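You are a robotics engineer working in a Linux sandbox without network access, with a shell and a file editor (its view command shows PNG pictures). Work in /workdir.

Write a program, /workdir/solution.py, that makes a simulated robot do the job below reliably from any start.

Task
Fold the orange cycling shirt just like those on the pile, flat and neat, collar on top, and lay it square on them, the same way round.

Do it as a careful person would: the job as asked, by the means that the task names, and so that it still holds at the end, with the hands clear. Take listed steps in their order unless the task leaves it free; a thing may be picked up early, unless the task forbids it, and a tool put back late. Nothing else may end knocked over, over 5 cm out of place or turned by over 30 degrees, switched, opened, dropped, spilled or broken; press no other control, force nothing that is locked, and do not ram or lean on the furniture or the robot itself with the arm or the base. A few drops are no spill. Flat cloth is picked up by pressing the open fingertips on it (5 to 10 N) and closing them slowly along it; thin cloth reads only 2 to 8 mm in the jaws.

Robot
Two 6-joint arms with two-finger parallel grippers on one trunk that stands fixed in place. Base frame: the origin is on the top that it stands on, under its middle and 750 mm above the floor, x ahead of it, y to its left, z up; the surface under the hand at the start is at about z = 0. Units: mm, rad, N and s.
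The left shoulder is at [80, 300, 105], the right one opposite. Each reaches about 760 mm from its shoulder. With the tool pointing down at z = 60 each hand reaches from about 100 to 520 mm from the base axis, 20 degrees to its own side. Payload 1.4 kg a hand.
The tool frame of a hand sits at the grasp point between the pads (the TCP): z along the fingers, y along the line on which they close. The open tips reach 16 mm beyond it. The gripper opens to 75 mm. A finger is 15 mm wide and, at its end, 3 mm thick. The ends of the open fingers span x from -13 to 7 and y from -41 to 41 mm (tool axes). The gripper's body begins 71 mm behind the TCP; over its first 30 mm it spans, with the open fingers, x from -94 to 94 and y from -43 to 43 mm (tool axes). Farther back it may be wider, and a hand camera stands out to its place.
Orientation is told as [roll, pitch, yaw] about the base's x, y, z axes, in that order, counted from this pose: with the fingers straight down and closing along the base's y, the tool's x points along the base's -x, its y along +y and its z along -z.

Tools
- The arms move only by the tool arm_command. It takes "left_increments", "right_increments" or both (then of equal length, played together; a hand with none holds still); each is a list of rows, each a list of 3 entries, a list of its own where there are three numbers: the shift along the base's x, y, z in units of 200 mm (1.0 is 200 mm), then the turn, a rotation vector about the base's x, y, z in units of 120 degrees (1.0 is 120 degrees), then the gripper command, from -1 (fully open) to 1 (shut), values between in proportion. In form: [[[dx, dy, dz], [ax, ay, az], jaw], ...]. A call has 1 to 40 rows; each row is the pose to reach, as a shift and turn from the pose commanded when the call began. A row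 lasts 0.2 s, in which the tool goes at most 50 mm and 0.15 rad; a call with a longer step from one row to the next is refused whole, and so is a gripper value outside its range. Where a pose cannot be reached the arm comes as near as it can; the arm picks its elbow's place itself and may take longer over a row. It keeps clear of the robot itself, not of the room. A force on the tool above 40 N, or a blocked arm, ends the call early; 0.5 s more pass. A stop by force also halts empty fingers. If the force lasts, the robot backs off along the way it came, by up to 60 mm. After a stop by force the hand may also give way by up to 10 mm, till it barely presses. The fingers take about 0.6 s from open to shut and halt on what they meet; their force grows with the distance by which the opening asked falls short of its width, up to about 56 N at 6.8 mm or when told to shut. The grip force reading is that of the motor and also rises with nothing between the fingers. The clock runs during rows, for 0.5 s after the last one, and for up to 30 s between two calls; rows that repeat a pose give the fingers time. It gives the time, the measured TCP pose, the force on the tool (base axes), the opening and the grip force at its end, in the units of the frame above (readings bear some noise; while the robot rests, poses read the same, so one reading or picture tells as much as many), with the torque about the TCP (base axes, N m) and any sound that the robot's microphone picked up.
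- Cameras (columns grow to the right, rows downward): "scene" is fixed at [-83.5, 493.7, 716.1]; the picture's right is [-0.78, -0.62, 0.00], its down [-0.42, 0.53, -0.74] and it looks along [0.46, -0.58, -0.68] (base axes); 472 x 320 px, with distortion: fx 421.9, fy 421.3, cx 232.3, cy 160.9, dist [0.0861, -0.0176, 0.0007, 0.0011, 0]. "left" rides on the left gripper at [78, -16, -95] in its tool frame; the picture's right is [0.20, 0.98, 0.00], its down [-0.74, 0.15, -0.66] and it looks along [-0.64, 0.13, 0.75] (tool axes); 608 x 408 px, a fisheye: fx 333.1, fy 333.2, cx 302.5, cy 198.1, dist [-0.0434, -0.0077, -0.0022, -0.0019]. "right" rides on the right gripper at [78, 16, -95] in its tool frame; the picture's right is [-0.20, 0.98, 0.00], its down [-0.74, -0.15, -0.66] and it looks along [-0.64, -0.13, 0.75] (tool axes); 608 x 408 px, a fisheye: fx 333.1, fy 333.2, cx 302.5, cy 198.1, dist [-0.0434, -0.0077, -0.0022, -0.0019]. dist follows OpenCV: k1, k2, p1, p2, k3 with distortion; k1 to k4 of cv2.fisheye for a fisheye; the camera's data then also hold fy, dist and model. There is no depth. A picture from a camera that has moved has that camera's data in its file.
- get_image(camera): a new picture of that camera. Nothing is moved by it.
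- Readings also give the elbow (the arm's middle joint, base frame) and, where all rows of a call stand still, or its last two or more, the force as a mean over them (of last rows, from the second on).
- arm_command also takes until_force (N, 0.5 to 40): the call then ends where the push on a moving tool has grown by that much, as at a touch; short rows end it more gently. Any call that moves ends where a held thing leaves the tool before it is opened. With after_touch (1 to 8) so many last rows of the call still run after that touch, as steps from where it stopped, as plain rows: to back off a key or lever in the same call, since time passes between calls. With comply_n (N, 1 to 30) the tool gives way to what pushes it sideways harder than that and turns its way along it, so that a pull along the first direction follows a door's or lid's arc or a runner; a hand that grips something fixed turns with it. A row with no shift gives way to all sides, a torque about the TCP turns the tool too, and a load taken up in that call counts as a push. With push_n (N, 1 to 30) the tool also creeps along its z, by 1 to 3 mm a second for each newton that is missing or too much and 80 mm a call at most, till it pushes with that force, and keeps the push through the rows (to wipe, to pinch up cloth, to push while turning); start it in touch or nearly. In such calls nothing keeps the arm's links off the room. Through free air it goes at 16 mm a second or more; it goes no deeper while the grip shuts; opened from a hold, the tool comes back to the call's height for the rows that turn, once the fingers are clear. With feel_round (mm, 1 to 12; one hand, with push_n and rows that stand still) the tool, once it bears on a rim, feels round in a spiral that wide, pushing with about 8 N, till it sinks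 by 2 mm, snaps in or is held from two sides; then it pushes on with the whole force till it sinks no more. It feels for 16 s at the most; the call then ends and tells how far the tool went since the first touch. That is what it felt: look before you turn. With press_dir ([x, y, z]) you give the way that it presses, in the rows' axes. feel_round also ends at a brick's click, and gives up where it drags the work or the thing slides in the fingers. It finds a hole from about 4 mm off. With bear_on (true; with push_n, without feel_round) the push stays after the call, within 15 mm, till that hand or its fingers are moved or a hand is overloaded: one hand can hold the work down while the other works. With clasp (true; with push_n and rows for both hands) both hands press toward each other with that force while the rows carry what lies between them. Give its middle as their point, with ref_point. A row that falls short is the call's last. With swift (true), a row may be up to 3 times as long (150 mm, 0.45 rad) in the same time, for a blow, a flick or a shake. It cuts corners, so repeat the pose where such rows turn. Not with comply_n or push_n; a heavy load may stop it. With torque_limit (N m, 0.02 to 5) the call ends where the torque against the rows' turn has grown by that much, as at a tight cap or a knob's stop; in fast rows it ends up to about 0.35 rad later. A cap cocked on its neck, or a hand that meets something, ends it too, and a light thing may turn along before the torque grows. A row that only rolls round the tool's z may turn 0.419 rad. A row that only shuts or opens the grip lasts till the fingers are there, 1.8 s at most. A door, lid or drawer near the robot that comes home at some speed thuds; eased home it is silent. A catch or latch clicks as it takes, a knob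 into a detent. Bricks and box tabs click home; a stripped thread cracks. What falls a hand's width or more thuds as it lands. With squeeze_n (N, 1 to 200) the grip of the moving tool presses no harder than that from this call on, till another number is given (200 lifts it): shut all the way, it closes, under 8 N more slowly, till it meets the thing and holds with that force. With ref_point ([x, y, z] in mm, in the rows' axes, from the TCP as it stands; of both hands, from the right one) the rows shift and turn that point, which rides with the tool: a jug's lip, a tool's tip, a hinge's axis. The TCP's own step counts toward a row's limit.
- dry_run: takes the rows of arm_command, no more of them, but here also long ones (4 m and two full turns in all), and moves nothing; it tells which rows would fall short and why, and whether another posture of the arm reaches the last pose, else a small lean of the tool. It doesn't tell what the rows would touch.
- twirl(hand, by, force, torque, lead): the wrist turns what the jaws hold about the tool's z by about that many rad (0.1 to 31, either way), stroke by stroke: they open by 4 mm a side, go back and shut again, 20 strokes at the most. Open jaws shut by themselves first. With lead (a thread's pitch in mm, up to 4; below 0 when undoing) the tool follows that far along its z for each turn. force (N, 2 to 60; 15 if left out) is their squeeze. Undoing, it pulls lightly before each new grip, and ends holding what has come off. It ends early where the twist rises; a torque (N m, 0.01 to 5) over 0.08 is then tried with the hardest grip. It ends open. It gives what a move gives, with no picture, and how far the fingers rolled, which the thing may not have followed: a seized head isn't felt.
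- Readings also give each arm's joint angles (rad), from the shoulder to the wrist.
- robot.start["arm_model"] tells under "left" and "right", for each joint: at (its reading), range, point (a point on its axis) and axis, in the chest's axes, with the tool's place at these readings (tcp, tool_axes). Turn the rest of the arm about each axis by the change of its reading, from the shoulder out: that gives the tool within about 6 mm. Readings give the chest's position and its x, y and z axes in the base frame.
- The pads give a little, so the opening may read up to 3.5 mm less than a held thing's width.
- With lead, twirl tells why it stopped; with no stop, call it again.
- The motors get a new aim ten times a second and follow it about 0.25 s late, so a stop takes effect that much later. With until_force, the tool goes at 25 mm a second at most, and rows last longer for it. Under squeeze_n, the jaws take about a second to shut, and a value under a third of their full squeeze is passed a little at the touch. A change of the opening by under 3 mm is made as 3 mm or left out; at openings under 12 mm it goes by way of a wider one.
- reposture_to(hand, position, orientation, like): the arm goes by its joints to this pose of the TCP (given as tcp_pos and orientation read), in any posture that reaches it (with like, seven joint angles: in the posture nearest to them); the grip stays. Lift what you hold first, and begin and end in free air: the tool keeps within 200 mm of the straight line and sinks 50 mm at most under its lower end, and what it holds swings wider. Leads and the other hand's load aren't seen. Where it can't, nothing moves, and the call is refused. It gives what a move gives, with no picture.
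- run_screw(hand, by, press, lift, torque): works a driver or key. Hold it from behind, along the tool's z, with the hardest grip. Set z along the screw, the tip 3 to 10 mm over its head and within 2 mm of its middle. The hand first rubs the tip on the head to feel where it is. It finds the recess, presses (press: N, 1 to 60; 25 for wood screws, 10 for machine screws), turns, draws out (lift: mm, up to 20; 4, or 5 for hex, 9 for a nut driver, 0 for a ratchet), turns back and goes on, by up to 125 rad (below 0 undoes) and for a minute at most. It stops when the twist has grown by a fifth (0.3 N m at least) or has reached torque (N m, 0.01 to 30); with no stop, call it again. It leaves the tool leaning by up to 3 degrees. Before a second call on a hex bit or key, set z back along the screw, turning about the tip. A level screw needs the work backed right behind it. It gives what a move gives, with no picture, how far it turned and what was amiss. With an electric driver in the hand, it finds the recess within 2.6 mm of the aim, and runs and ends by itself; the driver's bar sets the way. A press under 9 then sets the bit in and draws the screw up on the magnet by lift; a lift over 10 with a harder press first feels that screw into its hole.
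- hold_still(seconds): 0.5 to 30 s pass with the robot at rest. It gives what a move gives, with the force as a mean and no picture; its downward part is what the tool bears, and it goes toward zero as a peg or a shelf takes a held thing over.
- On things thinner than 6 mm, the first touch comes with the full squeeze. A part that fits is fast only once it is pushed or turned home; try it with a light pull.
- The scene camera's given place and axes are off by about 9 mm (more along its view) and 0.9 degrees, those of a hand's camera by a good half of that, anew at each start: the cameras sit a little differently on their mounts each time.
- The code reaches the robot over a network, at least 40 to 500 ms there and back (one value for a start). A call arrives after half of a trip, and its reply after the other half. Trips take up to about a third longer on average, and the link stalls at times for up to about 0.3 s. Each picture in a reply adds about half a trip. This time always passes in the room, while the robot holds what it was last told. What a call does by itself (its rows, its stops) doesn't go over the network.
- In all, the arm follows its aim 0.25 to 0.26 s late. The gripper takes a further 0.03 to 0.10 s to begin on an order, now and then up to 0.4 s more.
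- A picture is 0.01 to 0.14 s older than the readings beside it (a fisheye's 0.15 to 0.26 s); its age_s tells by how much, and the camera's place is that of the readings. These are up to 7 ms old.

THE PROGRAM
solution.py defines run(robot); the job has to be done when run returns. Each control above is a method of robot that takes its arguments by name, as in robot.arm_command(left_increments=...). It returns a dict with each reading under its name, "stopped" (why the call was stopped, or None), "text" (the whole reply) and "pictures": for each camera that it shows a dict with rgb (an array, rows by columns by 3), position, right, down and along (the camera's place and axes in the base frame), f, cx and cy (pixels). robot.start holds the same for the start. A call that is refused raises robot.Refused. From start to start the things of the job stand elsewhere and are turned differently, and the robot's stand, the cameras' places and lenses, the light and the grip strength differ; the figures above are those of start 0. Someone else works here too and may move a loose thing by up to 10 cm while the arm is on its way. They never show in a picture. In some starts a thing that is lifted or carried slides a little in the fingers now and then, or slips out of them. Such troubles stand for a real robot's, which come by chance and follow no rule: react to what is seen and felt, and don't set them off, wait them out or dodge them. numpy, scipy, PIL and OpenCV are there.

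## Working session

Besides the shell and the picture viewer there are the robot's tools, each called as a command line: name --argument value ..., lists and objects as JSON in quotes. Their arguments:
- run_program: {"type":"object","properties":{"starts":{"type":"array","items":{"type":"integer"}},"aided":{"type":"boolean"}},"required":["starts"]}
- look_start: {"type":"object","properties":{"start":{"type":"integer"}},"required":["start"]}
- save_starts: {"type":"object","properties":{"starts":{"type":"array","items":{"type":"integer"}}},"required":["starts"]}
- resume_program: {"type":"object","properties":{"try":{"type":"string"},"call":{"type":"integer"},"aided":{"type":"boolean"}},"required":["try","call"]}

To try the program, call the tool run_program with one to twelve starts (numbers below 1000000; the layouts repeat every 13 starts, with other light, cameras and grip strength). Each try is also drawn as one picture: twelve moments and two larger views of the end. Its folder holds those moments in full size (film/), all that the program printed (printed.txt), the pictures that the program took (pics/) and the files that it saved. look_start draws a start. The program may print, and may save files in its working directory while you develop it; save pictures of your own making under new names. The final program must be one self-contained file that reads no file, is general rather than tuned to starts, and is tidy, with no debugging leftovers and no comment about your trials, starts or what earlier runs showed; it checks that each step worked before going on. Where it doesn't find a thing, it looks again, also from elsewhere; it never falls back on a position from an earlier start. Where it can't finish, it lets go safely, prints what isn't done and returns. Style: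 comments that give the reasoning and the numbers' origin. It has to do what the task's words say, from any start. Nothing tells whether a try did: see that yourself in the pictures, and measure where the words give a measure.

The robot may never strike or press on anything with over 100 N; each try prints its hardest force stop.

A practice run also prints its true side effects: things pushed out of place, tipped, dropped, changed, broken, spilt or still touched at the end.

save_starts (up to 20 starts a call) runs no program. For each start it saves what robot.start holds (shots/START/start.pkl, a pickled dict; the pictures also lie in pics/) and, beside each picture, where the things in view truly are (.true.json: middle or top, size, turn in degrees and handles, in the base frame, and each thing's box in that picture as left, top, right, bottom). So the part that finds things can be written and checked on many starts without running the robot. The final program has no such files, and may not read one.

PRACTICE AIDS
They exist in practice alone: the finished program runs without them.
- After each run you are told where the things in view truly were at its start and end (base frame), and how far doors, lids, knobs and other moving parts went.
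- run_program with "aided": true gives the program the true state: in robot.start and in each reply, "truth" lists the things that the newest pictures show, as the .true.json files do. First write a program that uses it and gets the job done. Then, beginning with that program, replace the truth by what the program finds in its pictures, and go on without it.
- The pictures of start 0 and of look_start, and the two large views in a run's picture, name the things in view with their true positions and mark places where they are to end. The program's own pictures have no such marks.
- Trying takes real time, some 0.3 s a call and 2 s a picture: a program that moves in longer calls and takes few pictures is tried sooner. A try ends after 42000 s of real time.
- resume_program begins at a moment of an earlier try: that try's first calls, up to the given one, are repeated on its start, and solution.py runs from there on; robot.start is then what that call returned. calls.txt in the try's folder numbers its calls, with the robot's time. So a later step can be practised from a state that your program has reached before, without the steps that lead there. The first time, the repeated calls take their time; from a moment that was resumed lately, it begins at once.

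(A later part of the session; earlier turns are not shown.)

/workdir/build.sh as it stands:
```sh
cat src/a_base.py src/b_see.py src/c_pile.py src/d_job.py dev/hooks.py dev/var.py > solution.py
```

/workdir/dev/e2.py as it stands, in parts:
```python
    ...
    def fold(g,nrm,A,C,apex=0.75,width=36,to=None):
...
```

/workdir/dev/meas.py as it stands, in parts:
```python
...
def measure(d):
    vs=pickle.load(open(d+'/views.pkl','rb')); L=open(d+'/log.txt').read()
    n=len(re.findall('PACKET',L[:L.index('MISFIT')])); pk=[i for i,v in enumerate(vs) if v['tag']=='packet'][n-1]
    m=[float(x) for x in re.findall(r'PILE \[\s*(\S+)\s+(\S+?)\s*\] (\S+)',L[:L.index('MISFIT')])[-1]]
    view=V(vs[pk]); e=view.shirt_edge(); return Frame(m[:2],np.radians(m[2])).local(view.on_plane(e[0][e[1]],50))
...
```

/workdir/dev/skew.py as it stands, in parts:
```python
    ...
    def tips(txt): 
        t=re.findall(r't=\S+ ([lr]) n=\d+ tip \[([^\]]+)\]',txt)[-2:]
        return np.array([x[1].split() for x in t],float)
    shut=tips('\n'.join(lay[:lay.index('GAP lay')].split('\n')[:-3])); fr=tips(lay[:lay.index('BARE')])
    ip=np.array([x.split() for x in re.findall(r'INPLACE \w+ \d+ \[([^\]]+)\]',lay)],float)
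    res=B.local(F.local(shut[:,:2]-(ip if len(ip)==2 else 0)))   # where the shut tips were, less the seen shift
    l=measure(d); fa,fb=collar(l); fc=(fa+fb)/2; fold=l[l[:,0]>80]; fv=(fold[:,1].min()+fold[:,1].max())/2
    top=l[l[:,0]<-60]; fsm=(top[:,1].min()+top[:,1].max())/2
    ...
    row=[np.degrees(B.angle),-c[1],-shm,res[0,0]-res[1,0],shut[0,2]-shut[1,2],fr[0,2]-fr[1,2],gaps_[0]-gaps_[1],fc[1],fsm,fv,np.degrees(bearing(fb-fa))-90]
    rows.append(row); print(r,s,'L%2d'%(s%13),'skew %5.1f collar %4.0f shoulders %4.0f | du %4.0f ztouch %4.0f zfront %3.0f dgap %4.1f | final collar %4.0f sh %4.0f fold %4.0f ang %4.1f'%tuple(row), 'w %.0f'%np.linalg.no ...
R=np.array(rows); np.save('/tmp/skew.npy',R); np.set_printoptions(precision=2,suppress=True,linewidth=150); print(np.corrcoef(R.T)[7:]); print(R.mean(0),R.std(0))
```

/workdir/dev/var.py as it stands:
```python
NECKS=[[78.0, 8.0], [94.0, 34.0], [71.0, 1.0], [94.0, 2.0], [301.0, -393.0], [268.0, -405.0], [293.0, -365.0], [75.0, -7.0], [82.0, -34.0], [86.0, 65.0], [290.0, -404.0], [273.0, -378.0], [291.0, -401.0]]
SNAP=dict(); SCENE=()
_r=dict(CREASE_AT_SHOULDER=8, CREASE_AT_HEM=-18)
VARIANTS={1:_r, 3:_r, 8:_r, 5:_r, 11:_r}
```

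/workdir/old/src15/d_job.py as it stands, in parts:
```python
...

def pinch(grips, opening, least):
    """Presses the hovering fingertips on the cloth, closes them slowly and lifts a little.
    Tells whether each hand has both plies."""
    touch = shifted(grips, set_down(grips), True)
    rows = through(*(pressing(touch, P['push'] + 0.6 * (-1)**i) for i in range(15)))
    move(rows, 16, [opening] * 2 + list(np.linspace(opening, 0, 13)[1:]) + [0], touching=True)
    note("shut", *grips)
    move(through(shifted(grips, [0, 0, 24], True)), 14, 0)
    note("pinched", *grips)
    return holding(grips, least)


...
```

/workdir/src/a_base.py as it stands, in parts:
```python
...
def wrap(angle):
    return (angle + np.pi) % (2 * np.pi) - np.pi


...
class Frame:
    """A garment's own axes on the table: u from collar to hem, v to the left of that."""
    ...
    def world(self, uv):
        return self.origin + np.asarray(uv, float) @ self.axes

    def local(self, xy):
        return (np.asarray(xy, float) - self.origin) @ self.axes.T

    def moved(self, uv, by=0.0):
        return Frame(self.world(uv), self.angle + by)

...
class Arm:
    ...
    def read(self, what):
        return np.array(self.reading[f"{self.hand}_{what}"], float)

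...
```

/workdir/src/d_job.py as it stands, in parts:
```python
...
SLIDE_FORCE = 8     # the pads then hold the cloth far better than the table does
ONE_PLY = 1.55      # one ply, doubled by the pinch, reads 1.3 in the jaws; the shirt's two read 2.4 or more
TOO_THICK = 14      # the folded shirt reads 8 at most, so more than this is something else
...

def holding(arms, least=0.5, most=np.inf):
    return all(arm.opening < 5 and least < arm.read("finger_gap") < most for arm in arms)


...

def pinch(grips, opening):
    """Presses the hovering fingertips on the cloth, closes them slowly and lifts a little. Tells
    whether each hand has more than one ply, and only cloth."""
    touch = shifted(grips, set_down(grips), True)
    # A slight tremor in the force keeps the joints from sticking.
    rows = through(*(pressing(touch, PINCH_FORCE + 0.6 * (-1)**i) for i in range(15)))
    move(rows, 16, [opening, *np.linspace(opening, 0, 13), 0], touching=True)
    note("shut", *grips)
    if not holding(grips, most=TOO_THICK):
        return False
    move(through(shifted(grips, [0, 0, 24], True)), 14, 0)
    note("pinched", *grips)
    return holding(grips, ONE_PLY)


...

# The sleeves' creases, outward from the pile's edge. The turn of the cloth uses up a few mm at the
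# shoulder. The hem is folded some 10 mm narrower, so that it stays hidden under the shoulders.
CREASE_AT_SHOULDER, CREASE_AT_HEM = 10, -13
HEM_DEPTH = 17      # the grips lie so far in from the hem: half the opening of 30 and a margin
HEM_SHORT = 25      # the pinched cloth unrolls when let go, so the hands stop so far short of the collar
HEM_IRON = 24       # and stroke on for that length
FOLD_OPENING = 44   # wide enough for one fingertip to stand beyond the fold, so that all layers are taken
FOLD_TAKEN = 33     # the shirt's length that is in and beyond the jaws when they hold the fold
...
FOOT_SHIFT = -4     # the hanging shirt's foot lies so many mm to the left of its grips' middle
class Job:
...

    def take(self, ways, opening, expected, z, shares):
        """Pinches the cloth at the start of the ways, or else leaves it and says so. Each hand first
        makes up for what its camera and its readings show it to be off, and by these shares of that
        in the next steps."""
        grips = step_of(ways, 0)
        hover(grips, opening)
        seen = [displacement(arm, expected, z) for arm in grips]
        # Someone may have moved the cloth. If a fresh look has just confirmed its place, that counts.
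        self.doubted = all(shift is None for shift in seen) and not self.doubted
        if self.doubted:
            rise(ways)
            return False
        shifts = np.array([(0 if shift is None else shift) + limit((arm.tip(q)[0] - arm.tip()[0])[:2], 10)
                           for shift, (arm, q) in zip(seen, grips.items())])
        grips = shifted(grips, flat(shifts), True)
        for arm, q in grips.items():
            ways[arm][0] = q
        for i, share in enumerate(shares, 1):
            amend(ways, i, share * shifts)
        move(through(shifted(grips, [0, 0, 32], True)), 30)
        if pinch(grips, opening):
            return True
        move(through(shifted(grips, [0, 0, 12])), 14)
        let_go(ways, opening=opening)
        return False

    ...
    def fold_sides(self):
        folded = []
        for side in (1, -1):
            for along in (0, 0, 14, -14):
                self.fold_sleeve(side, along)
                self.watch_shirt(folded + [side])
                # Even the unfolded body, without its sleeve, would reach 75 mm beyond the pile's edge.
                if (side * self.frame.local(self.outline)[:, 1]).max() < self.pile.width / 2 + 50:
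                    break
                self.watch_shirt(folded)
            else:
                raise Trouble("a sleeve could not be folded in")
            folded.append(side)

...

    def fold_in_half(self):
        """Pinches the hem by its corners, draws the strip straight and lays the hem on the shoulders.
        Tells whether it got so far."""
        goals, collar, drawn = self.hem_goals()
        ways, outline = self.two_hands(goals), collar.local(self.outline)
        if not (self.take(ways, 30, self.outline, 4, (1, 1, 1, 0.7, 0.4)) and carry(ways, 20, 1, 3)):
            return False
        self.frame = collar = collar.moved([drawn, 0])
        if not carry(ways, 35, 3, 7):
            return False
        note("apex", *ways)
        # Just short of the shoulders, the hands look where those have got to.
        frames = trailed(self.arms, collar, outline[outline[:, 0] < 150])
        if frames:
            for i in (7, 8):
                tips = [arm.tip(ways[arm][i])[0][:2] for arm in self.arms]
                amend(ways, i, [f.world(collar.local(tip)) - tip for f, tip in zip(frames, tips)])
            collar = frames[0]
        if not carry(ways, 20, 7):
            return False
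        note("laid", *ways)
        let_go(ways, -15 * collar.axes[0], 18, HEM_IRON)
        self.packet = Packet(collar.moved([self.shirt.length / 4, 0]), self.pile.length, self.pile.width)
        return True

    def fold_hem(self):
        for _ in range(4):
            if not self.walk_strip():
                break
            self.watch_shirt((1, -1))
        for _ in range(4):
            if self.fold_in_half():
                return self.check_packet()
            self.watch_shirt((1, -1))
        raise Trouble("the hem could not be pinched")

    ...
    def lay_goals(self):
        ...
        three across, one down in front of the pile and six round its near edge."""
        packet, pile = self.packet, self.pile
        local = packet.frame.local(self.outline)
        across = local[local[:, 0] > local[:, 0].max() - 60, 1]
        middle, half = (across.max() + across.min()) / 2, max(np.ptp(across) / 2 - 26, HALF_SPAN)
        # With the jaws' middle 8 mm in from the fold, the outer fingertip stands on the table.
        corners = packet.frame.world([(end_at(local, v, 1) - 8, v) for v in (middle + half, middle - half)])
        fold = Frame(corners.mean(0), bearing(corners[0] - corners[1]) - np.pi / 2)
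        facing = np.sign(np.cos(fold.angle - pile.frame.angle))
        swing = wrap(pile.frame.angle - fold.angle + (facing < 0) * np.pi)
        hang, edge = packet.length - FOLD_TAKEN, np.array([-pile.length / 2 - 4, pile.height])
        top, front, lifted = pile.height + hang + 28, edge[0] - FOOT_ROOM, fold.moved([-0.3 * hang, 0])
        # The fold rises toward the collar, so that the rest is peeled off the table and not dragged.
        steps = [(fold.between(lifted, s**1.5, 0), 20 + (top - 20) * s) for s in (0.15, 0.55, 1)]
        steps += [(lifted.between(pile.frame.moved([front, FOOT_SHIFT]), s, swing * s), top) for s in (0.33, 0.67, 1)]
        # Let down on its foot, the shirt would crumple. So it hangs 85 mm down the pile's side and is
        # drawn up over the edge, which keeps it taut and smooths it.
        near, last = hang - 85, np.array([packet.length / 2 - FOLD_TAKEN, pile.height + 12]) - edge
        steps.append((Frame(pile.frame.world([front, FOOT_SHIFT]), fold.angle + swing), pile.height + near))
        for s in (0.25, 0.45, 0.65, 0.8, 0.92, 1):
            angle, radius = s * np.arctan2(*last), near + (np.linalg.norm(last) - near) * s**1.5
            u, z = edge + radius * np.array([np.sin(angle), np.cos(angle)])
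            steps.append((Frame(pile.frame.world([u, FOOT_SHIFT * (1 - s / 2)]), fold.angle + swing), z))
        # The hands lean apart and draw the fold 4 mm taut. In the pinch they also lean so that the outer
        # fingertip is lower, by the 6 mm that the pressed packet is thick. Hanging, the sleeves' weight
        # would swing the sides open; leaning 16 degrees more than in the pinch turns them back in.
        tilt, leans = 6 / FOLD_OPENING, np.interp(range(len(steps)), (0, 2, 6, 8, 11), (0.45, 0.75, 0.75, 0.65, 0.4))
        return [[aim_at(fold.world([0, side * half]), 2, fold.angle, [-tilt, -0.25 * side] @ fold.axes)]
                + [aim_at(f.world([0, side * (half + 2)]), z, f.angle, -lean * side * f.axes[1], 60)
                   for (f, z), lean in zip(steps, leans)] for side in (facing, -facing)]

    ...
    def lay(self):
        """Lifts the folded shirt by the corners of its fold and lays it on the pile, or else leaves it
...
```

```bash
cd /workdir; python3 - <<'E'
s=open('dev/skew.py').read()
s=s.replace("fr=tips(lay[:lay.index('BARE')])","fr=tips(lay[:lay.index('BARE')]) if 'BARE' in lay else np.zeros((2,3))")
open('dev/skew.py','w').write(s)
E
python3 dev/skew.py 021,022,023,030
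```

```text
021 39 L 0 skew  -3.8 collar   12 shoulders   10 | du   -5 ztouch    8 zfront   0 dgap  0.1 | final collar    4 sh    6 fold    7 ang -12.1 w 106
021 40 L 1 skew   0.5 collar  -12 shoulders   -3 | du   -0 ztouch    6 zfront   0 dgap  0.4 | final collar  -22 sh   -4 fold   -1 ang  2.1 w 103
021 41 L 2 skew   1.9 collar   -5 shoulders   -5 | du    2 ztouch   -1 zfront   0 dgap -0.5 | final collar   -2 sh    6 fold    0 ang -1.0 w 105
021 42 L 3 skew  -0.9 collar   -2 shoulders    1 | du    0 ztouch    8 zfront   0 dgap -0.2 | final collar  -14 sh    1 fold   -0 ang  6.6 w 106
021 43 L 4 skew  -2.2 collar    4 shoulders    6 | du    6 ztouch   -7 zfront   0 dgap -1.2 | final collar   -8 sh    1 fold   -3 ang  3.9 w 106
021 44 L 5 skew   3.8 collar   -7 shoulders   -9 | du    7 ztouch   -9 zfront   0 dgap -0.5 | final collar  -22 sh   -9 fold   -7 ang  6.7 w 105
021 45 L 6 skew  -0.7 collar   -3 shoulders    2 | du   -2 ztouch    6 zfront   0 dgap -0.6 | final collar   -0 sh   -2 fold    2 ang  1.3 w 106
021 46 L 7 skew   0.1 collar   -5 shoulders   -0 | du    3 ztouch    9 zfront   0 dgap -0.6 | final collar   -6 sh   -1 fold    5 ang  1.3 w 107
021 48 L 9 skew   0.0 collar   -5 shoulders   -1 | du    6 ztouch   -1 zfront   0 dgap  0.0 | final collar   -4 sh   13 fold    2 ang  0.2 w 104
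021 49 L10 skew  -3.0 collar    3 shoulders    6 | du   -3 ztouch   13 zfront   0 dgap -1.6 | final collar   12 sh   12 fold    6 ang -1.6 w 105
021 50 L11 skew  -0.6 collar   -5 shoulders    2 | du    1 ztouch    4 zfront   0 dgap  0.0 | final collar   -6 sh    6 fold   -3 ang  0.3 w 107
021 51 L12 skew   1.5 collar   -8 shoulders   -5 | du   -3 ztouch    2 zfront   0 dgap  0.3 | final collar   -1 sh    3 fold    5 ang  1.9 w 105
022 52 L 0 skew  -1.9 collar    9 shoulders    5 | du    3 ztouch    1 zfront   2 dgap  0.6 | final collar    6 sh   10 fold    2 ang  1.3 w 105
022 53 L 1 skew   0.5 collar   -4 shoulders   -1 | du   -5 ztouch    6 zfront   1 dgap  1.7 | final collar   -1 sh    3 fold    2 ang  1.7 w 106
022 54 L 2 skew   1.3 collar   -5 shoulders   -4 | du   -1 ztouch   -5 zfront  -2 dgap -0.3 | final collar    6 sh   11 fold    2 ang -0.1 w 103
022 55 L 3 skew   1.7 collar   -1 shoulders   -6 | du   -1 ztouch    4 zfront   1 dgap  0.6 | final collar   -5 sh   -1 fold   -3 ang -1.5 w 105
022 56 L 4 skew  -1.1 collar    2 shoulders    4 | du    1 ztouch    6 zfront   2 dgap  0.0 | final collar   10 sh    7 fold    1 ang -2.6 w 106
022 57 L 5 skew   2.5 collar   -9 shoulders   -7 | du    4 ztouch    0 zfront   0 dgap -1.3 | final collar  -11 sh   -8 fold   -0 ang  4.4 w 104
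022 58 L 6 skew  -3.6 collar   14 shoulders    8 | du   -1 ztouch    6 zfront   0 dgap  0.6 | final collar   22 sh   21 fold    8 ang -3.8 w 104
022 59 L 7 skew  -0.9 collar    7 shoulders    1 | du   -2 ztouch    8 zfront   2 dgap  1.7 | final collar   20 sh    3 fold    8 ang -8.1 w 104
022 60 L 8 skew   0.2 collar    1 shoulders    2 | du    7 ztouch   -4 zfront   2 dgap -1.2 | final collar    9 sh    4 fold    2 ang -5.1 w 105
022 62 L10 skew   1.3 collar    1 shoulders   -7 | du   -0 ztouch    8 zfront   1 dgap  0.2 | final collar   -3 sh    2 fold   -1 ang  0.7 w 106
022 63 L11 skew   0.7 collar  -11 shoulders   -1 | du   -0 ztouch    2 zfront   2 dgap  0.8 | final collar   19 sh   19 fold    0 ang -4.0 w 105
023 65 L 0 skew  -2.7 collar    4 shoulders    7 | du   -3 ztouch    1 zfront   4 dgap -1.2 | final collar    1 sh   -0 fold    3 ang -2.0 w 105
023 66 L 1 skew  -0.7 collar    2 shoulders    4 | du    1 ztouch    8 zfront   0 dgap  0.3 | final collar   -1 sh    7 fold    2 ang -1.2 w 105
023 67 L 2 skew  -6.2 collar   11 shoulders   17 | du   -3 ztouch    5 zfront  -1 dgap  1.3 | final collar   14 sh   16 fold    6 ang -2.5 w 104
023 68 L 3 skew   1.5 collar   -9 shoulders   -4 | du    1 ztouch    8 zfront   2 dgap  0.0 | final collar  -10 sh   -3 fold   -5 ang  2.1 w 105
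023 69 L 4 skew  -0.1 collar    0 shoulders    2 | du   -2 ztouch    5 zfront   0 dgap -0.4 | final collar   10 sh    7 fold   -2 ang -5.4 w 105
023 70 L 5 skew   0.4 collar   -1 shoulders    0 | du    2 ztouch    6 zfront   2 dgap  0.7 | final collar   -7 sh    2 fold   -3 ang  1.1 w 104
023 71 L 6 skew   1.2 collar   -3 shoulders   -3 | du    2 ztouch    0 zfront   3 dgap  2.1 | final collar   -1 sh   -3 fold   -5 ang -1.1 w 106
023 72 L 7 skew   0.4 collar   -3 shoulders   -0 | du   -3 ztouch   11 zfront   1 dgap  0.3 | final collar    3 sh    4 fold    1 ang -1.0 w 104
023 73 L 8 skew  -1.0 collar    1 shoulders    3 | du    4 ztouch   -3 zfront   1 dgap  1.0 | final collar    2 sh    3 fold   -2 ang -0.2 w 107
023 74 L 9 skew   1.5 collar   -5 shoulders   -2 | du    1 ztouch    1 zfront   0 dgap  0.0 | final collar   -1 sh    5 fold   -1 ang  0.0 w 107
023 75 L10 skew   1.0 collar   -6 shoulders   -1 | du   -5 ztouch    6 zfront   1 dgap  0.5 | final collar    6 sh   -0 fold   -1 ang -4.6 w 108
023 64 L12 skew   2.5 collar  -10 shoulders   -7 | du    2 ztouch   -4 zfront   0 dgap  1.0 | final collar   11 sh    4 fold   -6 ang -3.4 w 107
030 78 L 0 skew  -1.4 collar    4 shoulders    5 | du   -0 ztouch    8 zfront   3 dgap -0.8 | final collar  -10 sh    4 fold    6 ang  4.8 w 104
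030 79 L 1 skew   3.0 collar  -17 shoulders   -8 | du   -2 ztouch   -1 zfront   0 dgap  1.2 | final collar  -16 sh   -1 fold   -2 ang  2.7 w 106
030 80 L 2 skew  -3.1 collar    9 shoulders    9 | du  -12 ztouch    8 zfront  -3 dgap  0.6 | final collar   28 sh   15 fold    5 ang -5.4 w 105
030 81 L 3 skew   3.3 collar   -8 shoulders   -7 | du    2 ztouch    6 zfront   2 dgap  2.0 | final collar   -3 sh   -5 fold   -2 ang  1.0 w 106
030 82 L 4 skew   0.4 collar   -3 shoulders   -1 | du    1 ztouch    2 zfront   1 dgap  0.8 | final collar  -14 sh   -9 fold   -5 ang  1.1 w 105
030 83 L 5 skew   0.5 collar   -1 shoulders    0 | du    1 ztouch    8 zfront   4 dgap -0.8 | final collar   -4 sh    8 fold    4 ang  4.1 w 106
030 84 L 6 skew  -1.6 collar    6 shoulders    5 | du    1 ztouch    7 zfront   5 dgap  0.4 | final collar    3 sh    6 fold    1 ang  0.7 w 106
030 86 L 8 skew   0.6 collar    0 shoulders    1 | du    3 ztouch    2 zfront   3 dgap  0.9 | final collar    3 sh    8 fold    3 ang -1.6 w 106
030 87 L 9 skew  -0.1 collar   -4 shoulders   -1 | du   -5 ztouch    4 zfront   3 dgap  0.7 | final collar    2 sh    0 fold    1 ang -0.4 w 104
030 88 L10 skew   2.3 collar   -4 shoulders   -7 | du   -4 ztouch   20 zfront   5 dgap  0.8 | final collar   15 sh   14 fold   -2 ang -6.3 w 104
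030 76 L11 skew   2.0 collar   -8 shoulders   -2 | du    2 ztouch   -2 zfront  -1 dgap -0.2 | final collar  -11 sh    2 fold   -2 ang  1.0 w 105
030 77 L12 skew   0.7 collar   -5 shoulders   -1 | du    1 ztouch   -1 zfront  -1 dgap -0.7 | final collar   -7 sh    5 fold   -4 ang -0.2 w 106
[[-0.46  0.53  0.46 -0.46  0.29  0.03  0.23  1.    0.74  0.5  -0.76]
 [-0.51  0.46  0.51 -0.28  0.25 -0.07  0.04  0.74  1.    0.54 -0.47]
 [-0.64  0.59  0.62 -0.39  0.41 -0.02 -0.11  0.5   0.54  1.   -0.34]
 [ 0.33 -0.42 -0.35  0.43 -0.28 -0.02 -0.25 -0.76 -0.47 -0.34  1.  ]]
[ 0.03 -1.64  0.13  0.04  3.72  0.96  0.2   0.38  4.08  0.59 -0.52] [ 2.    6.5   5.28  3.49  5.37  1.66  0.87 10.85  6.67  3.74  3.6 ]
```

```bash
cd /workdir; python3 - <<'E'
s=open('dev/skew.py').read()
s=s.replace("    l=measure(d)","    LL=[x for x in lay[:lay.index('GAP lay')].split('\\n') if ' tip ' in x]; tch=tips('\\n'.join(LL[:-4])); rt=B.local(F.local(tch[:,:2]-(ip if len(ip)==2 else 0)))\n    l=measure(d)")
s=s.replace("rows.append(row);","rows.append(row+[rt[0,0]-rt[1,0],tch[0,2]-tch[1,2],res[:,1].mean(),int(r)]);")
open('dev/skew.py','w').write(s)
E
python3 dev/skew.py 021,022,023,030 | tail -9; python3 - <<'E'
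import numpy as np, itertools
R=np.load('/tmp/skew.npy'); n='skew collar shoulders du zshut zfront dgap FC FS FV ANG dutouch ztouch vgrip run'.split()
for tgt in (7,8,10):
  out=[]
  for k in (1,2,3):
    for c in itertools.combinations([0,1,2,3,4,5,6,11,12,13],k):
        A=np.c_[R[:,c],np.ones(len(R))]; H=A@np.linalg.pinv(A); r=(R[:,tgt]-H@R[:,tgt])/(1-np.diag(H))
        out.append((r.std().round(1),[n[i] for i in c],np.linalg.lstsq(A,R[:,tgt],rcond=None)[0].round(2)))
  print(n[tgt],R[:,tgt].std().round(1))
  for k in (1,2,3):
    for o in sorted([o for o in out if len(o[1])==k],key=lambda o:o[0])[:3]: print('  ',o)
E
```

```text
[[-0.46  0.53  0.46 -0.46  0.29  0.03  0.23  1.    0.74  0.5  -0.76 -0.4   0.28  0.42 -0.03]
 [-0.51  0.46  0.51 -0.28  0.25 -0.07  0.04  0.74  1.    0.54 -0.47 -0.26  0.23  0.49 -0.01]
 [-0.64  0.59  0.62 -0.39  0.41 -0.02 -0.11  0.5   0.54  1.   -0.34 -0.29  0.41  0.54 -0.09]
 [ 0.33 -0.42 -0.35  0.43 -0.28 -0.02 -0.25 -0.76 -0.47 -0.34  1.    0.43 -0.3  -0.38  0.06]
 [ 0.2  -0.21 -0.16  0.6  -0.43 -0.07  0.05 -0.4  -0.26 -0.29  0.43  1.   -0.38 -0.4  -0.14]
 [-0.18  0.21  0.14 -0.4   0.91  0.36  0.07  0.28  0.23  0.41 -0.3  -0.38  1.    0.65  0.13]
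 [-0.4   0.39  0.37 -0.51  0.7   0.04  0.16  0.42  0.49  0.54 -0.38 -0.4   0.65  1.    0.14]
 [ 0.15 -0.07 -0.08 -0.2   0.15  0.32  0.21 -0.03 -0.01 -0.09  0.06 -0.14  0.13  0.14  1.  ]]
[ 0.03 -1.64  0.13  0.04  3.72  0.96  0.2   0.38  4.08  0.59 -0.52  0.92  5.32  0.05 24.04] [ 2.    6.5   5.28  3.49  5.37  1.66  0.87 10.85  6.67  3.74  3.6   2.03  3.31  1.88  3.56]
FC 10.9
   (np.float64(9.7), ['collar'], array([0.89, 1.84]))
   (np.float64(10.1), ['skew'], array([-2.52,  0.45]))
   (np.float64(10.1), ['shoulders'], array([0.95, 0.26]))
   (np.float64(9.0), ['collar', 'du'], array([ 0.76, -1.13,  1.66]))
   (np.float64(9.3), ['collar', 'dutouch'], array([ 0.79, -1.6 ,  3.14]))
   (np.float64(9.4), ['collar', 'dgap'], array([0.9 , 3.02, 1.25]))
   (np.float64(9.0), ['collar', 'du', 'dgap'], array([ 0.78, -1.  ,  1.96,  1.3 ]))
   (np.float64(9.0), ['collar', 'dgap', 'dutouch'], array([ 0.8 ,  3.17, -1.65,  2.56]))
   (np.float64(9.1), ['collar', 'du', 'dutouch'], array([ 0.74, -0.9 , -0.69,  2.26]))
FS 6.7
   (np.float64(6.0), ['skew'], array([-1.71,  4.13]))
   (np.float64(6.0), ['shoulders'], array([0.64, 4.  ]))
   (np.float64(6.1), ['vgrip'], array([1.74, 3.99]))
   (np.float64(5.7), ['skew', 'vgrip'], array([-1.26,  1.21,  4.05]))
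   (np.float64(5.7), ['shoulders', 'vgrip'], array([0.48, 1.24, 3.95]))
   (np.float64(5.9), ['collar', 'vgrip'], array([0.33, 1.3 , 4.55]))
   (np.float64(5.8), ['skew', 'shoulders', 'vgrip'], array([-0.39,  0.33,  1.22,  3.98]))
   (np.float64(5.8), ['skew', 'du', 'vgrip'], array([-1.27,  0.04,  1.25,  4.05]))
   (np.float64(5.8), ['skew', 'dgap', 'vgrip'], array([-1.28,  0.21,  1.18,  4.01]))
ANG 3.6
   (np.float64(3.4), ['collar'], array([-0.23, -0.9 ]))
   (np.float64(3.4), ['du'], array([ 0.44, -0.53]))
   (np.float64(3.4), ['dutouch'], array([ 0.77, -1.22]))
   (np.float64(3.2), ['collar', 'dutouch'], array([-0.19,  0.64, -1.42]))
   (np.float64(3.3), ['collar', 'du'], array([-0.19,  0.37, -0.84]))
   (np.float64(3.3), ['shoulders', 'dutouch'], array([-0.19,  0.69, -1.13]))
   (np.float64(3.2), ['skew', 'dgap', 'dutouch'], array([ 0.52, -1.23,  0.69, -0.92]))
   (np.float64(3.2), ['collar', 'dgap', 'dutouch'], array([-0.19, -1.14,  0.66, -1.21]))
   (np.float64(3.2), ['shoulders', 'dgap', 'dutouch'], array([-0.22, -1.27,  0.7 , -0.88]))
```

```bash
cd /workdir; for r in $(ls runs | cut -d_ -f1 | uniq); do d=$(ls -d runs/${r}_* | head -1); echo "== $r $(ls -d runs/${r}_* | wc -l)"; grep -h -A3 '^VARIANTS\|^_[a-z]=dict' $d/solution.py | grep -v "^--" | grep "dict\|VARIANTS" | cut -c1-260 | head -5; grep -h "^CREASE_AT" $d/solution.py; done; sed -n 130,150p src/b_see.py; cat lab.sh; cat dev/mklab.py; ls dev
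```

```text
== 002 1
== 003 1
== 004 6
== 005 6
== 006 12
VARIANTS={0:dict(vh=140),1:dict(vh=115),2:dict(vh=90),3:dict(vh=128,hem_v=10),7:dict(vh=160),8:dict(vh=115,hem_v=10),9:dict(vh=100,hem_v=10),
 4:dict(vh=140,hem_v=10),5:dict(vh=115),6:dict(vh=128),10:dict(vh=100),11:dict(vh=128,hem_v=10),12:dict(vh=150)}
== 007 12
VARIANTS={0:dict(half='collar',sleeve='c',lift=85),1:dict(half='collar',sleeve='b',lift=65,by_aim=True),2:dict(half='collar',sleeve='c',lift=100,vh=145,corners=True),
 3:dict(sleeve='c',by_aim=True,vh=80),7:dict(sleeve='a',vh=145,corners=True,lift=70),8:dict(sleeve='c',lift=100),9:dict(sleeve='b',lift=85),
 4:dict(sleeve='c'),5:dict(sleeve='b'),6:dict(sleeve='c',by_aim=True),10:dict(sleeve='a',by_aim=True),11:dict(sleeve='c',vh=145,corners=True),12:dict(sleeve='c',half='collar')}
== 008 6
VARIANTS={0:dict(half='collar',sleeve='c',lift=85),1:dict(half='collar',sleeve='b',lift=65,by_aim=True),2:dict(half='collar',sleeve='c',lift=100,vh=145,corners=True),
 3:dict(sleeve='c',by_aim=True,vh=80),7:dict(sleeve='a',vh=145,corners=True,lift=70),8:dict(sleeve='c',lift=100),9:dict(sleeve='b',lift=85),
 4:dict(sleeve='c'),5:dict(sleeve='b'),6:dict(sleeve='c',by_aim=True),10:dict(sleeve='a',by_aim=True),11:dict(sleeve='c',vh=145,corners=True),12:dict(sleeve='c',half='collar')}
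== 009 6
VARIANTS={0:dict(half='collar',sleeve='c',lift=85),1:dict(half='collar',sleeve='b',lift=65,by_aim=True),2:dict(half='collar',sleeve='c',lift=100,vh=145,corners=True),
 3:dict(sleeve='c',by_aim=True,vh=80),7:dict(sleeve='a',vh=145,corners=True,lift=70),8:dict(sleeve='c',lift=100),9:dict(sleeve='b',lift=85),
 4:dict(sleeve='c'),5:dict(sleeve='b'),6:dict(sleeve='c',by_aim=True),10:dict(sleeve='a',by_aim=True),11:dict(sleeve='c',vh=145,corners=True),12:dict(sleeve='c',half='collar')}
== 010 12
VARIANTS={0:{},1:dict(close_rows=12,back='side'),2:dict(fold_across=True),3:dict(close_rows=12,lay_lean=.3,back='side',inset=16),
7:dict(iron=0,lay_back=10,pile_push=14),8:dict(close_rows=12,lay_back=45,vh=80),4:{},5:dict(close_rows=12,inset=16),6:dict(fold_across=True,straighten=22),
10:dict(lay_lean=.3,vh=80),11:dict(close_rows=12,iron=0,lay_slope=.6),12:dict(straighten=8,fold_open=56,fold_in=12)}
== 011 9
VARIANTS={0:{},1:dict(close_rows=12,back='side'),2:dict(fold_across=True),3:dict(close_rows=12,lay_lean=.3,back='side',inset=16),
7:dict(iron=0,lay_back=10,pile_push=14),8:dict(close_rows=12,lay_back=45,vh=80),4:{},5:dict(close_rows=12,inset=16),6:dict(fold_across=True,straighten=22),
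10:dict(lay_lean=.3,vh=80),11:dict(close_rows=12,iron=0,lay_slope=.6),12:dict(straighten=8,fold_open=56,fold_in=12)}
== 012 12
VARIANTS={0:{},1:dict(plough=.2,vh=65,hem_dir=0),2:dict(hem_first=(70,7,0),plough=0,vh=88),3:dict(plough=.8,vh=65,hem_half=78,one_hand=56),
7:dict(hem_first=(14,14,.7),plough=0,vh=88,hem_dir=45),8:dict(hem_first=(45,18,0),plough=0,vh=88,hem_half=80,one_hand=56),9:dict(plough=.45,plough_z=11,vh=50,hem_dir=0,tilt=0),
4:{},5:dict(hem_first=(70,7,0),plough=0,vh=88,tilt=0),6:dict(plough=.8,vh=65),10:dict(vh=60,hem_half=78,one_hand=44),12:dict(plough=.2,vh=60,bear=240,close_rows=0)}
== 013 12
VARIANTS={0:dict(stop=1),1:dict(stop=1,half_z=16,half_apex=.35,**SLOW),2:dict(stop=1,half='hem',**FAST),3:dict(stop=1,half_z=24,half_apex=.7,sleeve_iron=0,**MID),
9:dict(stop=1,half='hem',half_z=16,roll_z=150,vh=84),8:dict(stop=1,half_open=22,half_in=6,half_step=45,drag_z=30,bulge=10),7:dict(stop=1,half_apex=.35,half_iron=70,half_short=40,sleeve_iron=40,**FAST),
4:{},5:dict(half='hem',roll_z=90,**MID),6:dict(half_apex=.7,half_z=16,vh=84,**SLOW),10:dict(half_open=22,half_in=6,drag_z=60,**FAST),12:dict(half='hem',half_z=24,bulge=35,sleeve_iron=40)}
== 014 2
== 015 12
VARIANTS={0:{},1:dict(half_apex=.55,fold_open=30,fold_in=18,lay_slope=.5),2:dict(half='hem'),3:dict(how='side',half_apex=.9,half_step=45),
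7:dict(half_in=10,fold_open=56,fold_in=10,lay_step=35,sleeve_iron=0),8:dict(how='side',drag_z=150,side_open=56,half_short=15),9:dict(half='hem',half_apex=.55,lay_slope=.5,fold_open=36,fold_in=4),
4:dict(half_short=15),5:dict(half_apex=.9,lay_slope=1,drop=20,lay_iron=30,sleeve_iron=0),6:dict(how='side',drag_z=80,side_open=56,side_in=2,half_z=26),
10:dict(half_apex=.9,half_step=45,fold_open=36,fold_in=4,lay_slope=.3),12:dict(half_open=22,half_in=13,half_iron=70,half_z=16,fold_open=44,fold_in=24,half_short=5)}
== 016 12
VARIANTS={0:dict(),4:dict(),2:dict(hem_short=36),10:dict(hem_short=36),
 1:dict(hem_across=True,stop=True),5:dict(hem_across=True),
 3:dict(fold_inset=26,stop=True),6:dict(fold_inset=26),
 11:dict(strip_press=210,spread=5),12:dict(strip_press=285,fold_in=14),
== 017 12
VARIANTS={0:_X, 1:dict(_X, hem_short=26), 2:dict(_X, fold_open=56, fold_in=14, lay_short=52), 3:dict(_X, hem_short=10), 7:dict(_X, drop=22, fold_inset=26), 8:_Y,
          4:_X, 5:_Y, 6:dict(_X, hem_mirror=0), 10:dict(_X, hem_short=26), 11:dict(_X, fold_open=56, fold_in=14, lay_short=52), 12:_Y}
== 019 12
_a=dict(); _b=dict(tilt=0.45); _c=dict(vh=64, wide=9); _d=dict(_b, **_c)
VARIANTS={4:_a, 1:_a, 11:_a, 5:_b, 2:_b, 7:_b, 6:_c, 0:_c, 12:_c, 10:_d, 3:_d, 9:_d, 8:_a}
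== 020 12
_s=dict(snap=dict(lay=('pinched','apex'), fold_across=('pinched',)))
_a=dict(); _b=dict(hem_land=25); _c=dict(hem_land=-15, fold_open=52, fold_in=10, lay_short=38); _d=dict(two_open=34, two_in=5, two_slack=36, two_apex=0.95)
VARIANTS={0:dict(_a, **_s), 1:_a, 4:_a, 2:_b, 5:dict(_b, **_s), 10:_b, 3:_c, 7:dict(_c, **_s), 6:_c, 9:_d, 11:dict(_d, **_s), 12:_d, 8:_a}
== 021 12
_s=dict(snap=dict(lay=('apex',)))
_a=dict(over=40, lay_back=0, lay_pow=2); _b=dict(over=70, lay_back=25, lay_pow=3); _c=dict(over=105, lay_back=25, lay_pow=3); _d=dict(over=70, lay_back=25, lay_pow=1)
VARIANTS={0:_a, 1:dict(_a, **_s), 4:_a, 2:dict(_b, **_s), 5:dict(_b, **_s), 10:dict(_b, **_s), 3:_c, 7:dict(_c, **_s), 6:_c, 9:_d, 11:dict(_d, **_s), 12:_d, 8:_b}
== 022 12
_a=dict(wide=4, vh=70); _b=dict(wide=0, vh=64); _c=dict(wide=7, vh=60)
VARIANTS={0:_a, 1:_b, 2:_c, 3:_a, 7:_b, 8:_c, 9:_a, 4:_b, 5:_c, 6:_a, 10:_b, 11:_c, 12:_a}
== 023 12
_r=dict(RELAY=0)
VARIANTS={1:_r, 9:_r, 5:_r, 11:_r}
CREASE_AT_SHOULDER, CREASE_AT_HEM = 6, -22
== 025 1
_r=dict(RELAY=0)
VARIANTS={1:_r, 9:_r, 5:_r, 11:_r}
CREASE_AT_SHOULDER, CREASE_AT_HEM = 6, -22
== 026 1
_r=dict(RELAY=0)
VARIANTS={1:_r, 9:_r, 5:_r, 11:_r}
CREASE_AT_SHOULDER, CREASE_AT_HEM = 6, -22
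== 027 1
_r=dict(RELAY=0)
VARIANTS={1:_r, 9:_r, 5:_r, 11:_r}
CREASE_AT_SHOULDER, CREASE_AT_HEM = 6, -22
== 029 1
_r=dict(RELAY=0)
VARIANTS={1:_r, 9:_r, 5:_r, 11:_r}
CREASE_AT_SHOULDER, CREASE_AT_HEM = 6, -22
== 030 12
_r=dict(CREASE_AT_SHOULDER=8, CREASE_AT_HEM=-18)
VARIANTS={1:_r, 3:_r, 8:_r, 5:_r, 11:_r}
CREASE_AT_SHOULDER, CREASE_AT_HEM = 10, -13
        rays = np.vstack([np.zeros((0, 3))] + [rays[table] for rays, _, table in self.orange_edges()])
        points = self.on_plane(rays, z)
        return points[np.linalg.norm(points - xy, axis=1) < radius]


class Shirt:
    """A T-shirt's cut in its own frame, from the middle of the collar's back edge.

    The numbers are half the outline of this kind of shirt: collar, shoulder, cuff, armpit and hem
    corner. `stretch` fits them to the one on the table."""

    CUT = np.array([(0, 0), (-2, 23), (-8, 42), (-17, 53), (-5, 66), (28, 147), (62, 210), (94, 260),
                    (187, 203), (170, 165), (433, 165)], float)
    THICKNESS = 2.5

    def __init__(self, stretch=(1, 1)):
        self.half = self.CUT * stretch
        self.outline = np.vstack([self.half[::-1], self.half[1:] * [1, -1]])
        self.top, self.length, self.cuff = self.half[3, 0], self.half[-1, 0], self.half[7:9]


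# usage: lab.sh start 'python overrides' 'sed script'
cat src/a_base.py src/b_see.py src/c_pile.py src/d_job.py dev/hooks.py dev/var.py dev/state$1.py dev/lab.py | sed -e "${3:-}" > solution.py
echo "CUTS=()" >> solution.py; echo "$2" >> solution.py; python3 -m py_compile solution.py
"""usage: mklab.py run_folder start : writes dev/state.py with the job's state just before the first lay"""
import pickle,re,sys,types,base64,zlib
exec(open('/workdir/dev/meas.py').read().split("if __name__")[0])
d='/workdir/runs/'+sys.argv[1]; start=pickle.load(open(f'/workdir/shots/{sys.argv[2]}/start.pkl','rb'))
L=open(d+'/log.txt').read(); head=L[:L.index('== lay')]
moves=pickle.load(open(d+'/moves.pkl','rb'))[:len(re.findall(r'^ t=',head,re.M))]; vs=pickle.load(open(d+'/views.pkl','rb'))
offs=[np.radians([float(x) for x in m.split(',')]) for m in re.findall(r'array\(\[(.*?)\]\)',re.findall(r'^CAL.*',L,re.M)[-1])]
start={k:v for k,v in start.items() if k!='truth'}; start['pictures']={h:{k:v for k,v in p.items() if k!='rgb'} for h,p in start['pictures'].items()}
robot=types.SimpleNamespace(start=start); st={}
for hand,off in zip(HANDS,offs):
    arm=Arm(robot,hand); A=[];b=[]
    for v in vs:
        if v['hand']!=hand: continue
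        P=np.array(v['lens']['position']); AX=np.array([v['lens'][k] for k in('right','down','along')])
        cam=lambda m:(lambda p,T:p+T@arm.camera)(*arm.chain(m['q'])[:2])
        m=min((m for m in moves if m['hand']==hand),key=lambda m:np.linalg.norm(cam(m)-P))
        if np.linalg.norm(cam(m)-P)>3: continue
        _,tool,points,axes=arm.chain(m['q']); S=np.block([[axes.T,tool,np.zeros((3,3))],[np.cross(axes,P-points).T,np.zeros((3,3)),tool]])
        e=np.r_[turn_vector((AX.T@v['pose'][1]).T),v['pose'][0]-P]; W=np.r_[[300]*3,1,1,1][:,None]
        A.append(S[:,6:]*W); b.append((e-S[:,:6]@off)*W[:,0])
    mount,res=np.linalg.lstsq(np.vstack(A),np.concatenate(b),rcond=None)[:2]; print(hand,len(A),mount.round(3),res)
    last=[m for m in moves if m['hand']==hand][-1]
    gap=float(re.findall(r'^ t=\S+ %s .* gap (\S+)'%hand[0],head,re.M)[-1])
    st[hand]=dict(offsets=off,mount=mount,aim=last['aim'],opening=gap)
pile=[float(x) for x in re.findall(r'PILE \[\s*(\S+)\s+(\S+?)\s*\] (\S+) (\S+) (\S+) (\S+)',head)[-1]]
pk=re.findall(r'PACKET (\w+) \[\s*(\S+)\s+(\S+?)\s*\] (\S+) (\S+) (\S+)',head)[-1]
t=float(re.findall(r'^ t=(\S+)',head,re.M)[-1])
call=[l for l in open(d+'/calls.txt') if 'get_image' in l and float(l.split()[1])>=t-.05][0]; print(call,pile,pk)
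blob=base64.b64encode(zlib.compress(pickle.dumps(dict(start=start,arms=st,pile=pile,packet=[float(x) for x in pk[1:]],last=pk[0])))).decode()
open(f'/workdir/dev/state{sys.argv[2]}.py','w').write(f'STATE={blob!r}\n')
c1.py
c2.py
c3.py
cal.py
cal2.py
cal3.py
caldata.pkl
cloth.py
clr.py
clr2.py
clr3.py
clrfit.py
clrfit2.py
crop.py
e1.py
e2.py
e3.py
e4.py
e5.py
e6.py
fake.py
finals.py
firstfinal.py
fk.sh
flare.py
front.py
gaps.py
hang.py
hooks.py
lab.py
labplan.py
lib.py
m.png
m0.png
m023.png
m030.png
m1.png
m2.png
m3.png
ma.png
map.py
map2.py
map3.py
mast.py
mast2.py
mb.png
meas.py
mklab.py
mont.py
pushes.py
reach.py
recal.py
recal_all.py
search.py
show.py
side.py
skew.py
state67.py
state70.py
state75.py
strips.py
summ.py
swing.py
t.py
tbare.py
tcal.py
tfollow.py
tpile.py
var.py
viz.py
x11.pygrep: runs/002_start1/solution.py: No such file or directory
grep: runs/002_start1/solution.py: No such file or directory
```

```bash
cd /workdir; mkdir -p old/src30 && cp src/* old/src30/ && python3 - <<'E'
s=open('src/d_job.py').read()
def rep(a,b,n=1):
    global s
    assert s.count(a)==n,(a,s.count(a)); s=s.replace(a,b)
rep('''ONE_PLY = 1.55 ''','''EMPTY = 0.5         # jaws that hold nothing read less than this
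ONE_PLY = 1.55 ''')
rep("def holding(arms, least=0.5,","def holding(arms, least=EMPTY,")
rep('''def pinch(grips, opening):
    """Presses the hovering fingertips on the cloth, closes them slowly and lifts a little. Tells
    whether each hand has more than one ply, and only cloth."""''','''def pinch(grips, opening, least):
    """Presses the hovering fingertips on the cloth, closes them slowly and lifts a little. Tells
    whether each hand has cloth, thicker than `least`, and nothing else."""''')
rep("    return holding(grips, ONE_PLY)","    return holding(grips, least)")
rep("def take(self, ways, opening, expected, z, shares):","def take(self, ways, opening, expected, z, shares, least=ONE_PLY):")
rep("if pinch(grips, opening):","if pinch(grips, opening, least):")
rep("def fold_in_half(self):","def fold_in_half(self, least):")
rep("(1, 1, 1, 0.7, 0.4)) and carry","(1, 1, 1, 0.7, 0.4), least) and carry")
rep('''        for _ in range(4):
            if self.fold_in_half():''','''        # The strip's top ply wraps the others, so it will do if two pinches have got no more.
        for least in (ONE_PLY, ONE_PLY, EMPTY, EMPTY, EMPTY):
            if self.fold_in_half(least):''')
rep('''# The sleeves' creases, outward from the pile's edge. The turn of the cloth uses up a few mm at the
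# shoulder. The hem is folded some 10 mm narrower, so that it stays hidden under the shoulders.
CREASE_AT_SHOULDER, CREASE_AT_HEM = 10, -13
''','''# The sleeves' creases, outward from the pile's edge. The turn of the cloth uses up a few mm at the
# shoulder. The hem follows the sleeve only in part and spreads again when the shirt hangs, so it is
# aimed much narrower, to stay hidden under the shoulders.
CREASE_AT_SHOULDER, CREASE_AT_HEM = 8, -24
CUFF_GRIP = -14     # from the cuff's middle toward the armpit
''')
rep("for along in (0, 0, 14, -14):","for along in CUFF_GRIP + np.array([0, 0, 14, 24]):")
rep('''        facing = np.sign(np.cos(fold.angle - pile.frame.angle))
        swing = wrap(pile.frame.angle - fold.angle + (facing < 0) * np.pi)
        hang, edge = packet.length - FOLD_TAKEN, np.array([-pile.length / 2 - 4, pile.height])
''','''        swing = wrap(pile.frame.angle + np.pi - fold.angle)
        hang, edge = packet.length - FOLD_TAKEN, np.array([-pile.length / 2 - 4, pile.height])
        # A fold that is off square hangs the collar to one side, by 0.7 of what a stiff sheet would.
        skew = 0.7 * wrap(fold.angle - packet.frame.angle)
        aside = FOOT_SHIFT + skew * hang
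''')
rep("pile.frame.moved([front, FOOT_SHIFT])","pile.frame.moved([front, aside])")
rep("pile.frame.world([front, FOOT_SHIFT])","pile.frame.world([front, aside])")
rep("            steps.append((Frame(pile.frame.world([u, FOOT_SHIFT * (1 - s / 2)]), fold.angle + swing), z))",
    "            v = aside + (FOOT_SHIFT / 2 - aside) * s\n            steps.append((Frame(pile.frame.world([u, v]), fold.angle + swing - skew * s), z))")
rep("for side in (facing, -facing)]","for side in (-1, 1)]")
open('src/d_job.py','w').write(s)
v=open('dev/var.py').read().split('_r=')[0]
open('dev/var.py','w').write(v+"_r=dict(CUFF_GRIP=-26)\nVARIANTS={1:_r, 3:_r, 8:_r, 5:_r, 11:_r, 6:_r}\n")
E
sh build.sh; cat dev/fk.sh; time sh dev/fk.sh 0 4; for i in 0 4; do grep -v "^ t=\|PLANDETAIL" /tmp/fk_$i/log.txt | tail -22; done
```

```text
#!/bin/sh
# usage: fk.sh a b ... : runs the stand-in robot on these starts, two at a time; logs in /tmp/fk_N
for s in "$@"; do echo $s; done | xargs -P2 -I{} sh -c 'sed "s#/tmp/fk#/tmp/fk_{}#g" /workdir/dev/fake.py > /tmp/fake_{}.py; OMP_NUM_THREADS=1 OPENBLAS_NUM_THREADS=1 python3 /tmp/fake_{}.py {} 2>&1 | uniq -w 22 | tail -12'
start 0 sim 249 cpu 30.2 l8.6 l21.3 STEPS 8.93 8.93 STRIP [76.74  8.16] -5.03 [4.151e+02 2.200e-01] 0.0 81.26 80 lr15.4 TRAILED [77, 121] 198 [-0.67 -0.52  0.    0.12 -0.16  0.26 -0.28] LAYSTRAIN [489.2] GOAL [ 400 -160] 0.0 32.78 r0.0 LAYSTRAIN [490.82] STEPS 490.82 26.6 GOAL [  3. 390.   2.] [305.21  75.71] 17.75 l16.1 LAYSTRAIN [0.] lr15.5 STEPS 449.96 27.67 GOAL [  1. 390.  -2.] [334.95 455.3 ] -26.85 l17.9
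start 4 sim 210 cpu 32.9 r0.0 r3.5 STEPS 306.72 128.57 GOAL [310.  78.   0.  15.] [ 312.64 -402.72] 65.7 r0.0 STEPS 221.88 83.32 GOAL [120. 350. -20. -35.] [ 141.41 -276.56] 30.56 r0.0 STEPS 41.34 41.34 STRIP [ 138.75 -276.8 ] 30.6 [ 4.1479e+02 -1.2000e-01] -0.0 81.36 90 lr11.6 TRAILED [134, 73] 207 [-0.63  1.85 -0.01 -0.23  0.7  -0.19 -0.09] LAYSTRAIN [47.21] GOAL [ 380 -110] 30.0 15.44 r0.0 LAYSTRAIN [47.13] lr19.8
GAP lay 2.5 2.5
BARE [6.79 0.  ]
NOTCH 15.04 0.0
PACKET right [306.  76.] 17.8 225.0 174.0
MISFIT [-1. -1. -0. -0.] [ 3. -1. -6.  3. -1. -6.] [ 0.77 -0.07] 0.0
STEPS 449.96 27.67
== push_pile
GOAL [  1. 390.  -2.] [334.95 455.3 ] -26.85
PLAN l 17.9
PUSHING -4.75 -4.83 -4.75
PUSHING -4.75 -4.35 -4.69
PUSHING -4.75 -4.48 -4.98
PUSHING -4.75 -4.28 -4.75
PUSHING -4.75 -4.64 -5.08
PUSHING -4.75 -4.73 -5.16
PUSHING -4.75 -4.28 -4.75
PUSHING -4.75 -5.0 -5.08
PUSHING -4.75 -4.9 -4.91
NOTCH 14.69 0.06
PACKET left [336. 455.] 333.2 224.0 175.0
HOME [-0.68  0.74] 0.0
real 31
PACKET right [ 303. -176.] 30.3 225.0 175.0
PILE [292. 137.] 40.0 214.0 165.0 63.0
LAYSTRAIN [47.21]
GOAL [ 380 -110] 30.0 15.44
== slide
PLAN r 0.0
NOTCH 14.67 -0.11
PACKET right [ 378. -110.] 209.9 225.0 175.0
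PILE [291. 137.] 40.1 214.0 165.0 63.0
LAYSTRAIN [47.13]
NOTCH 14.86 0.01
PACKET right [ 376. -110.] 209.9 225.0 175.0
== lay
PLAN lr 19.8
INPLACE left 116 [-1.6   1.03] 0.58
INPLACE right 123 [-2.22  0.75] 0.58
GAP lay 2.5 2.5
BARE [0.   4.61]
NOTCH 14.78 0.07
PACKET left [290. 137.] 40.2 225.0 175.0
MISFIT [ 3.  2. -0. -0.] [ 4. -1. -5.  5.  0. -4.] [-0.93  0.39] 0.0
real 33
real	0m33.918s
user	1m3.789s
sys	0m0.366s
```

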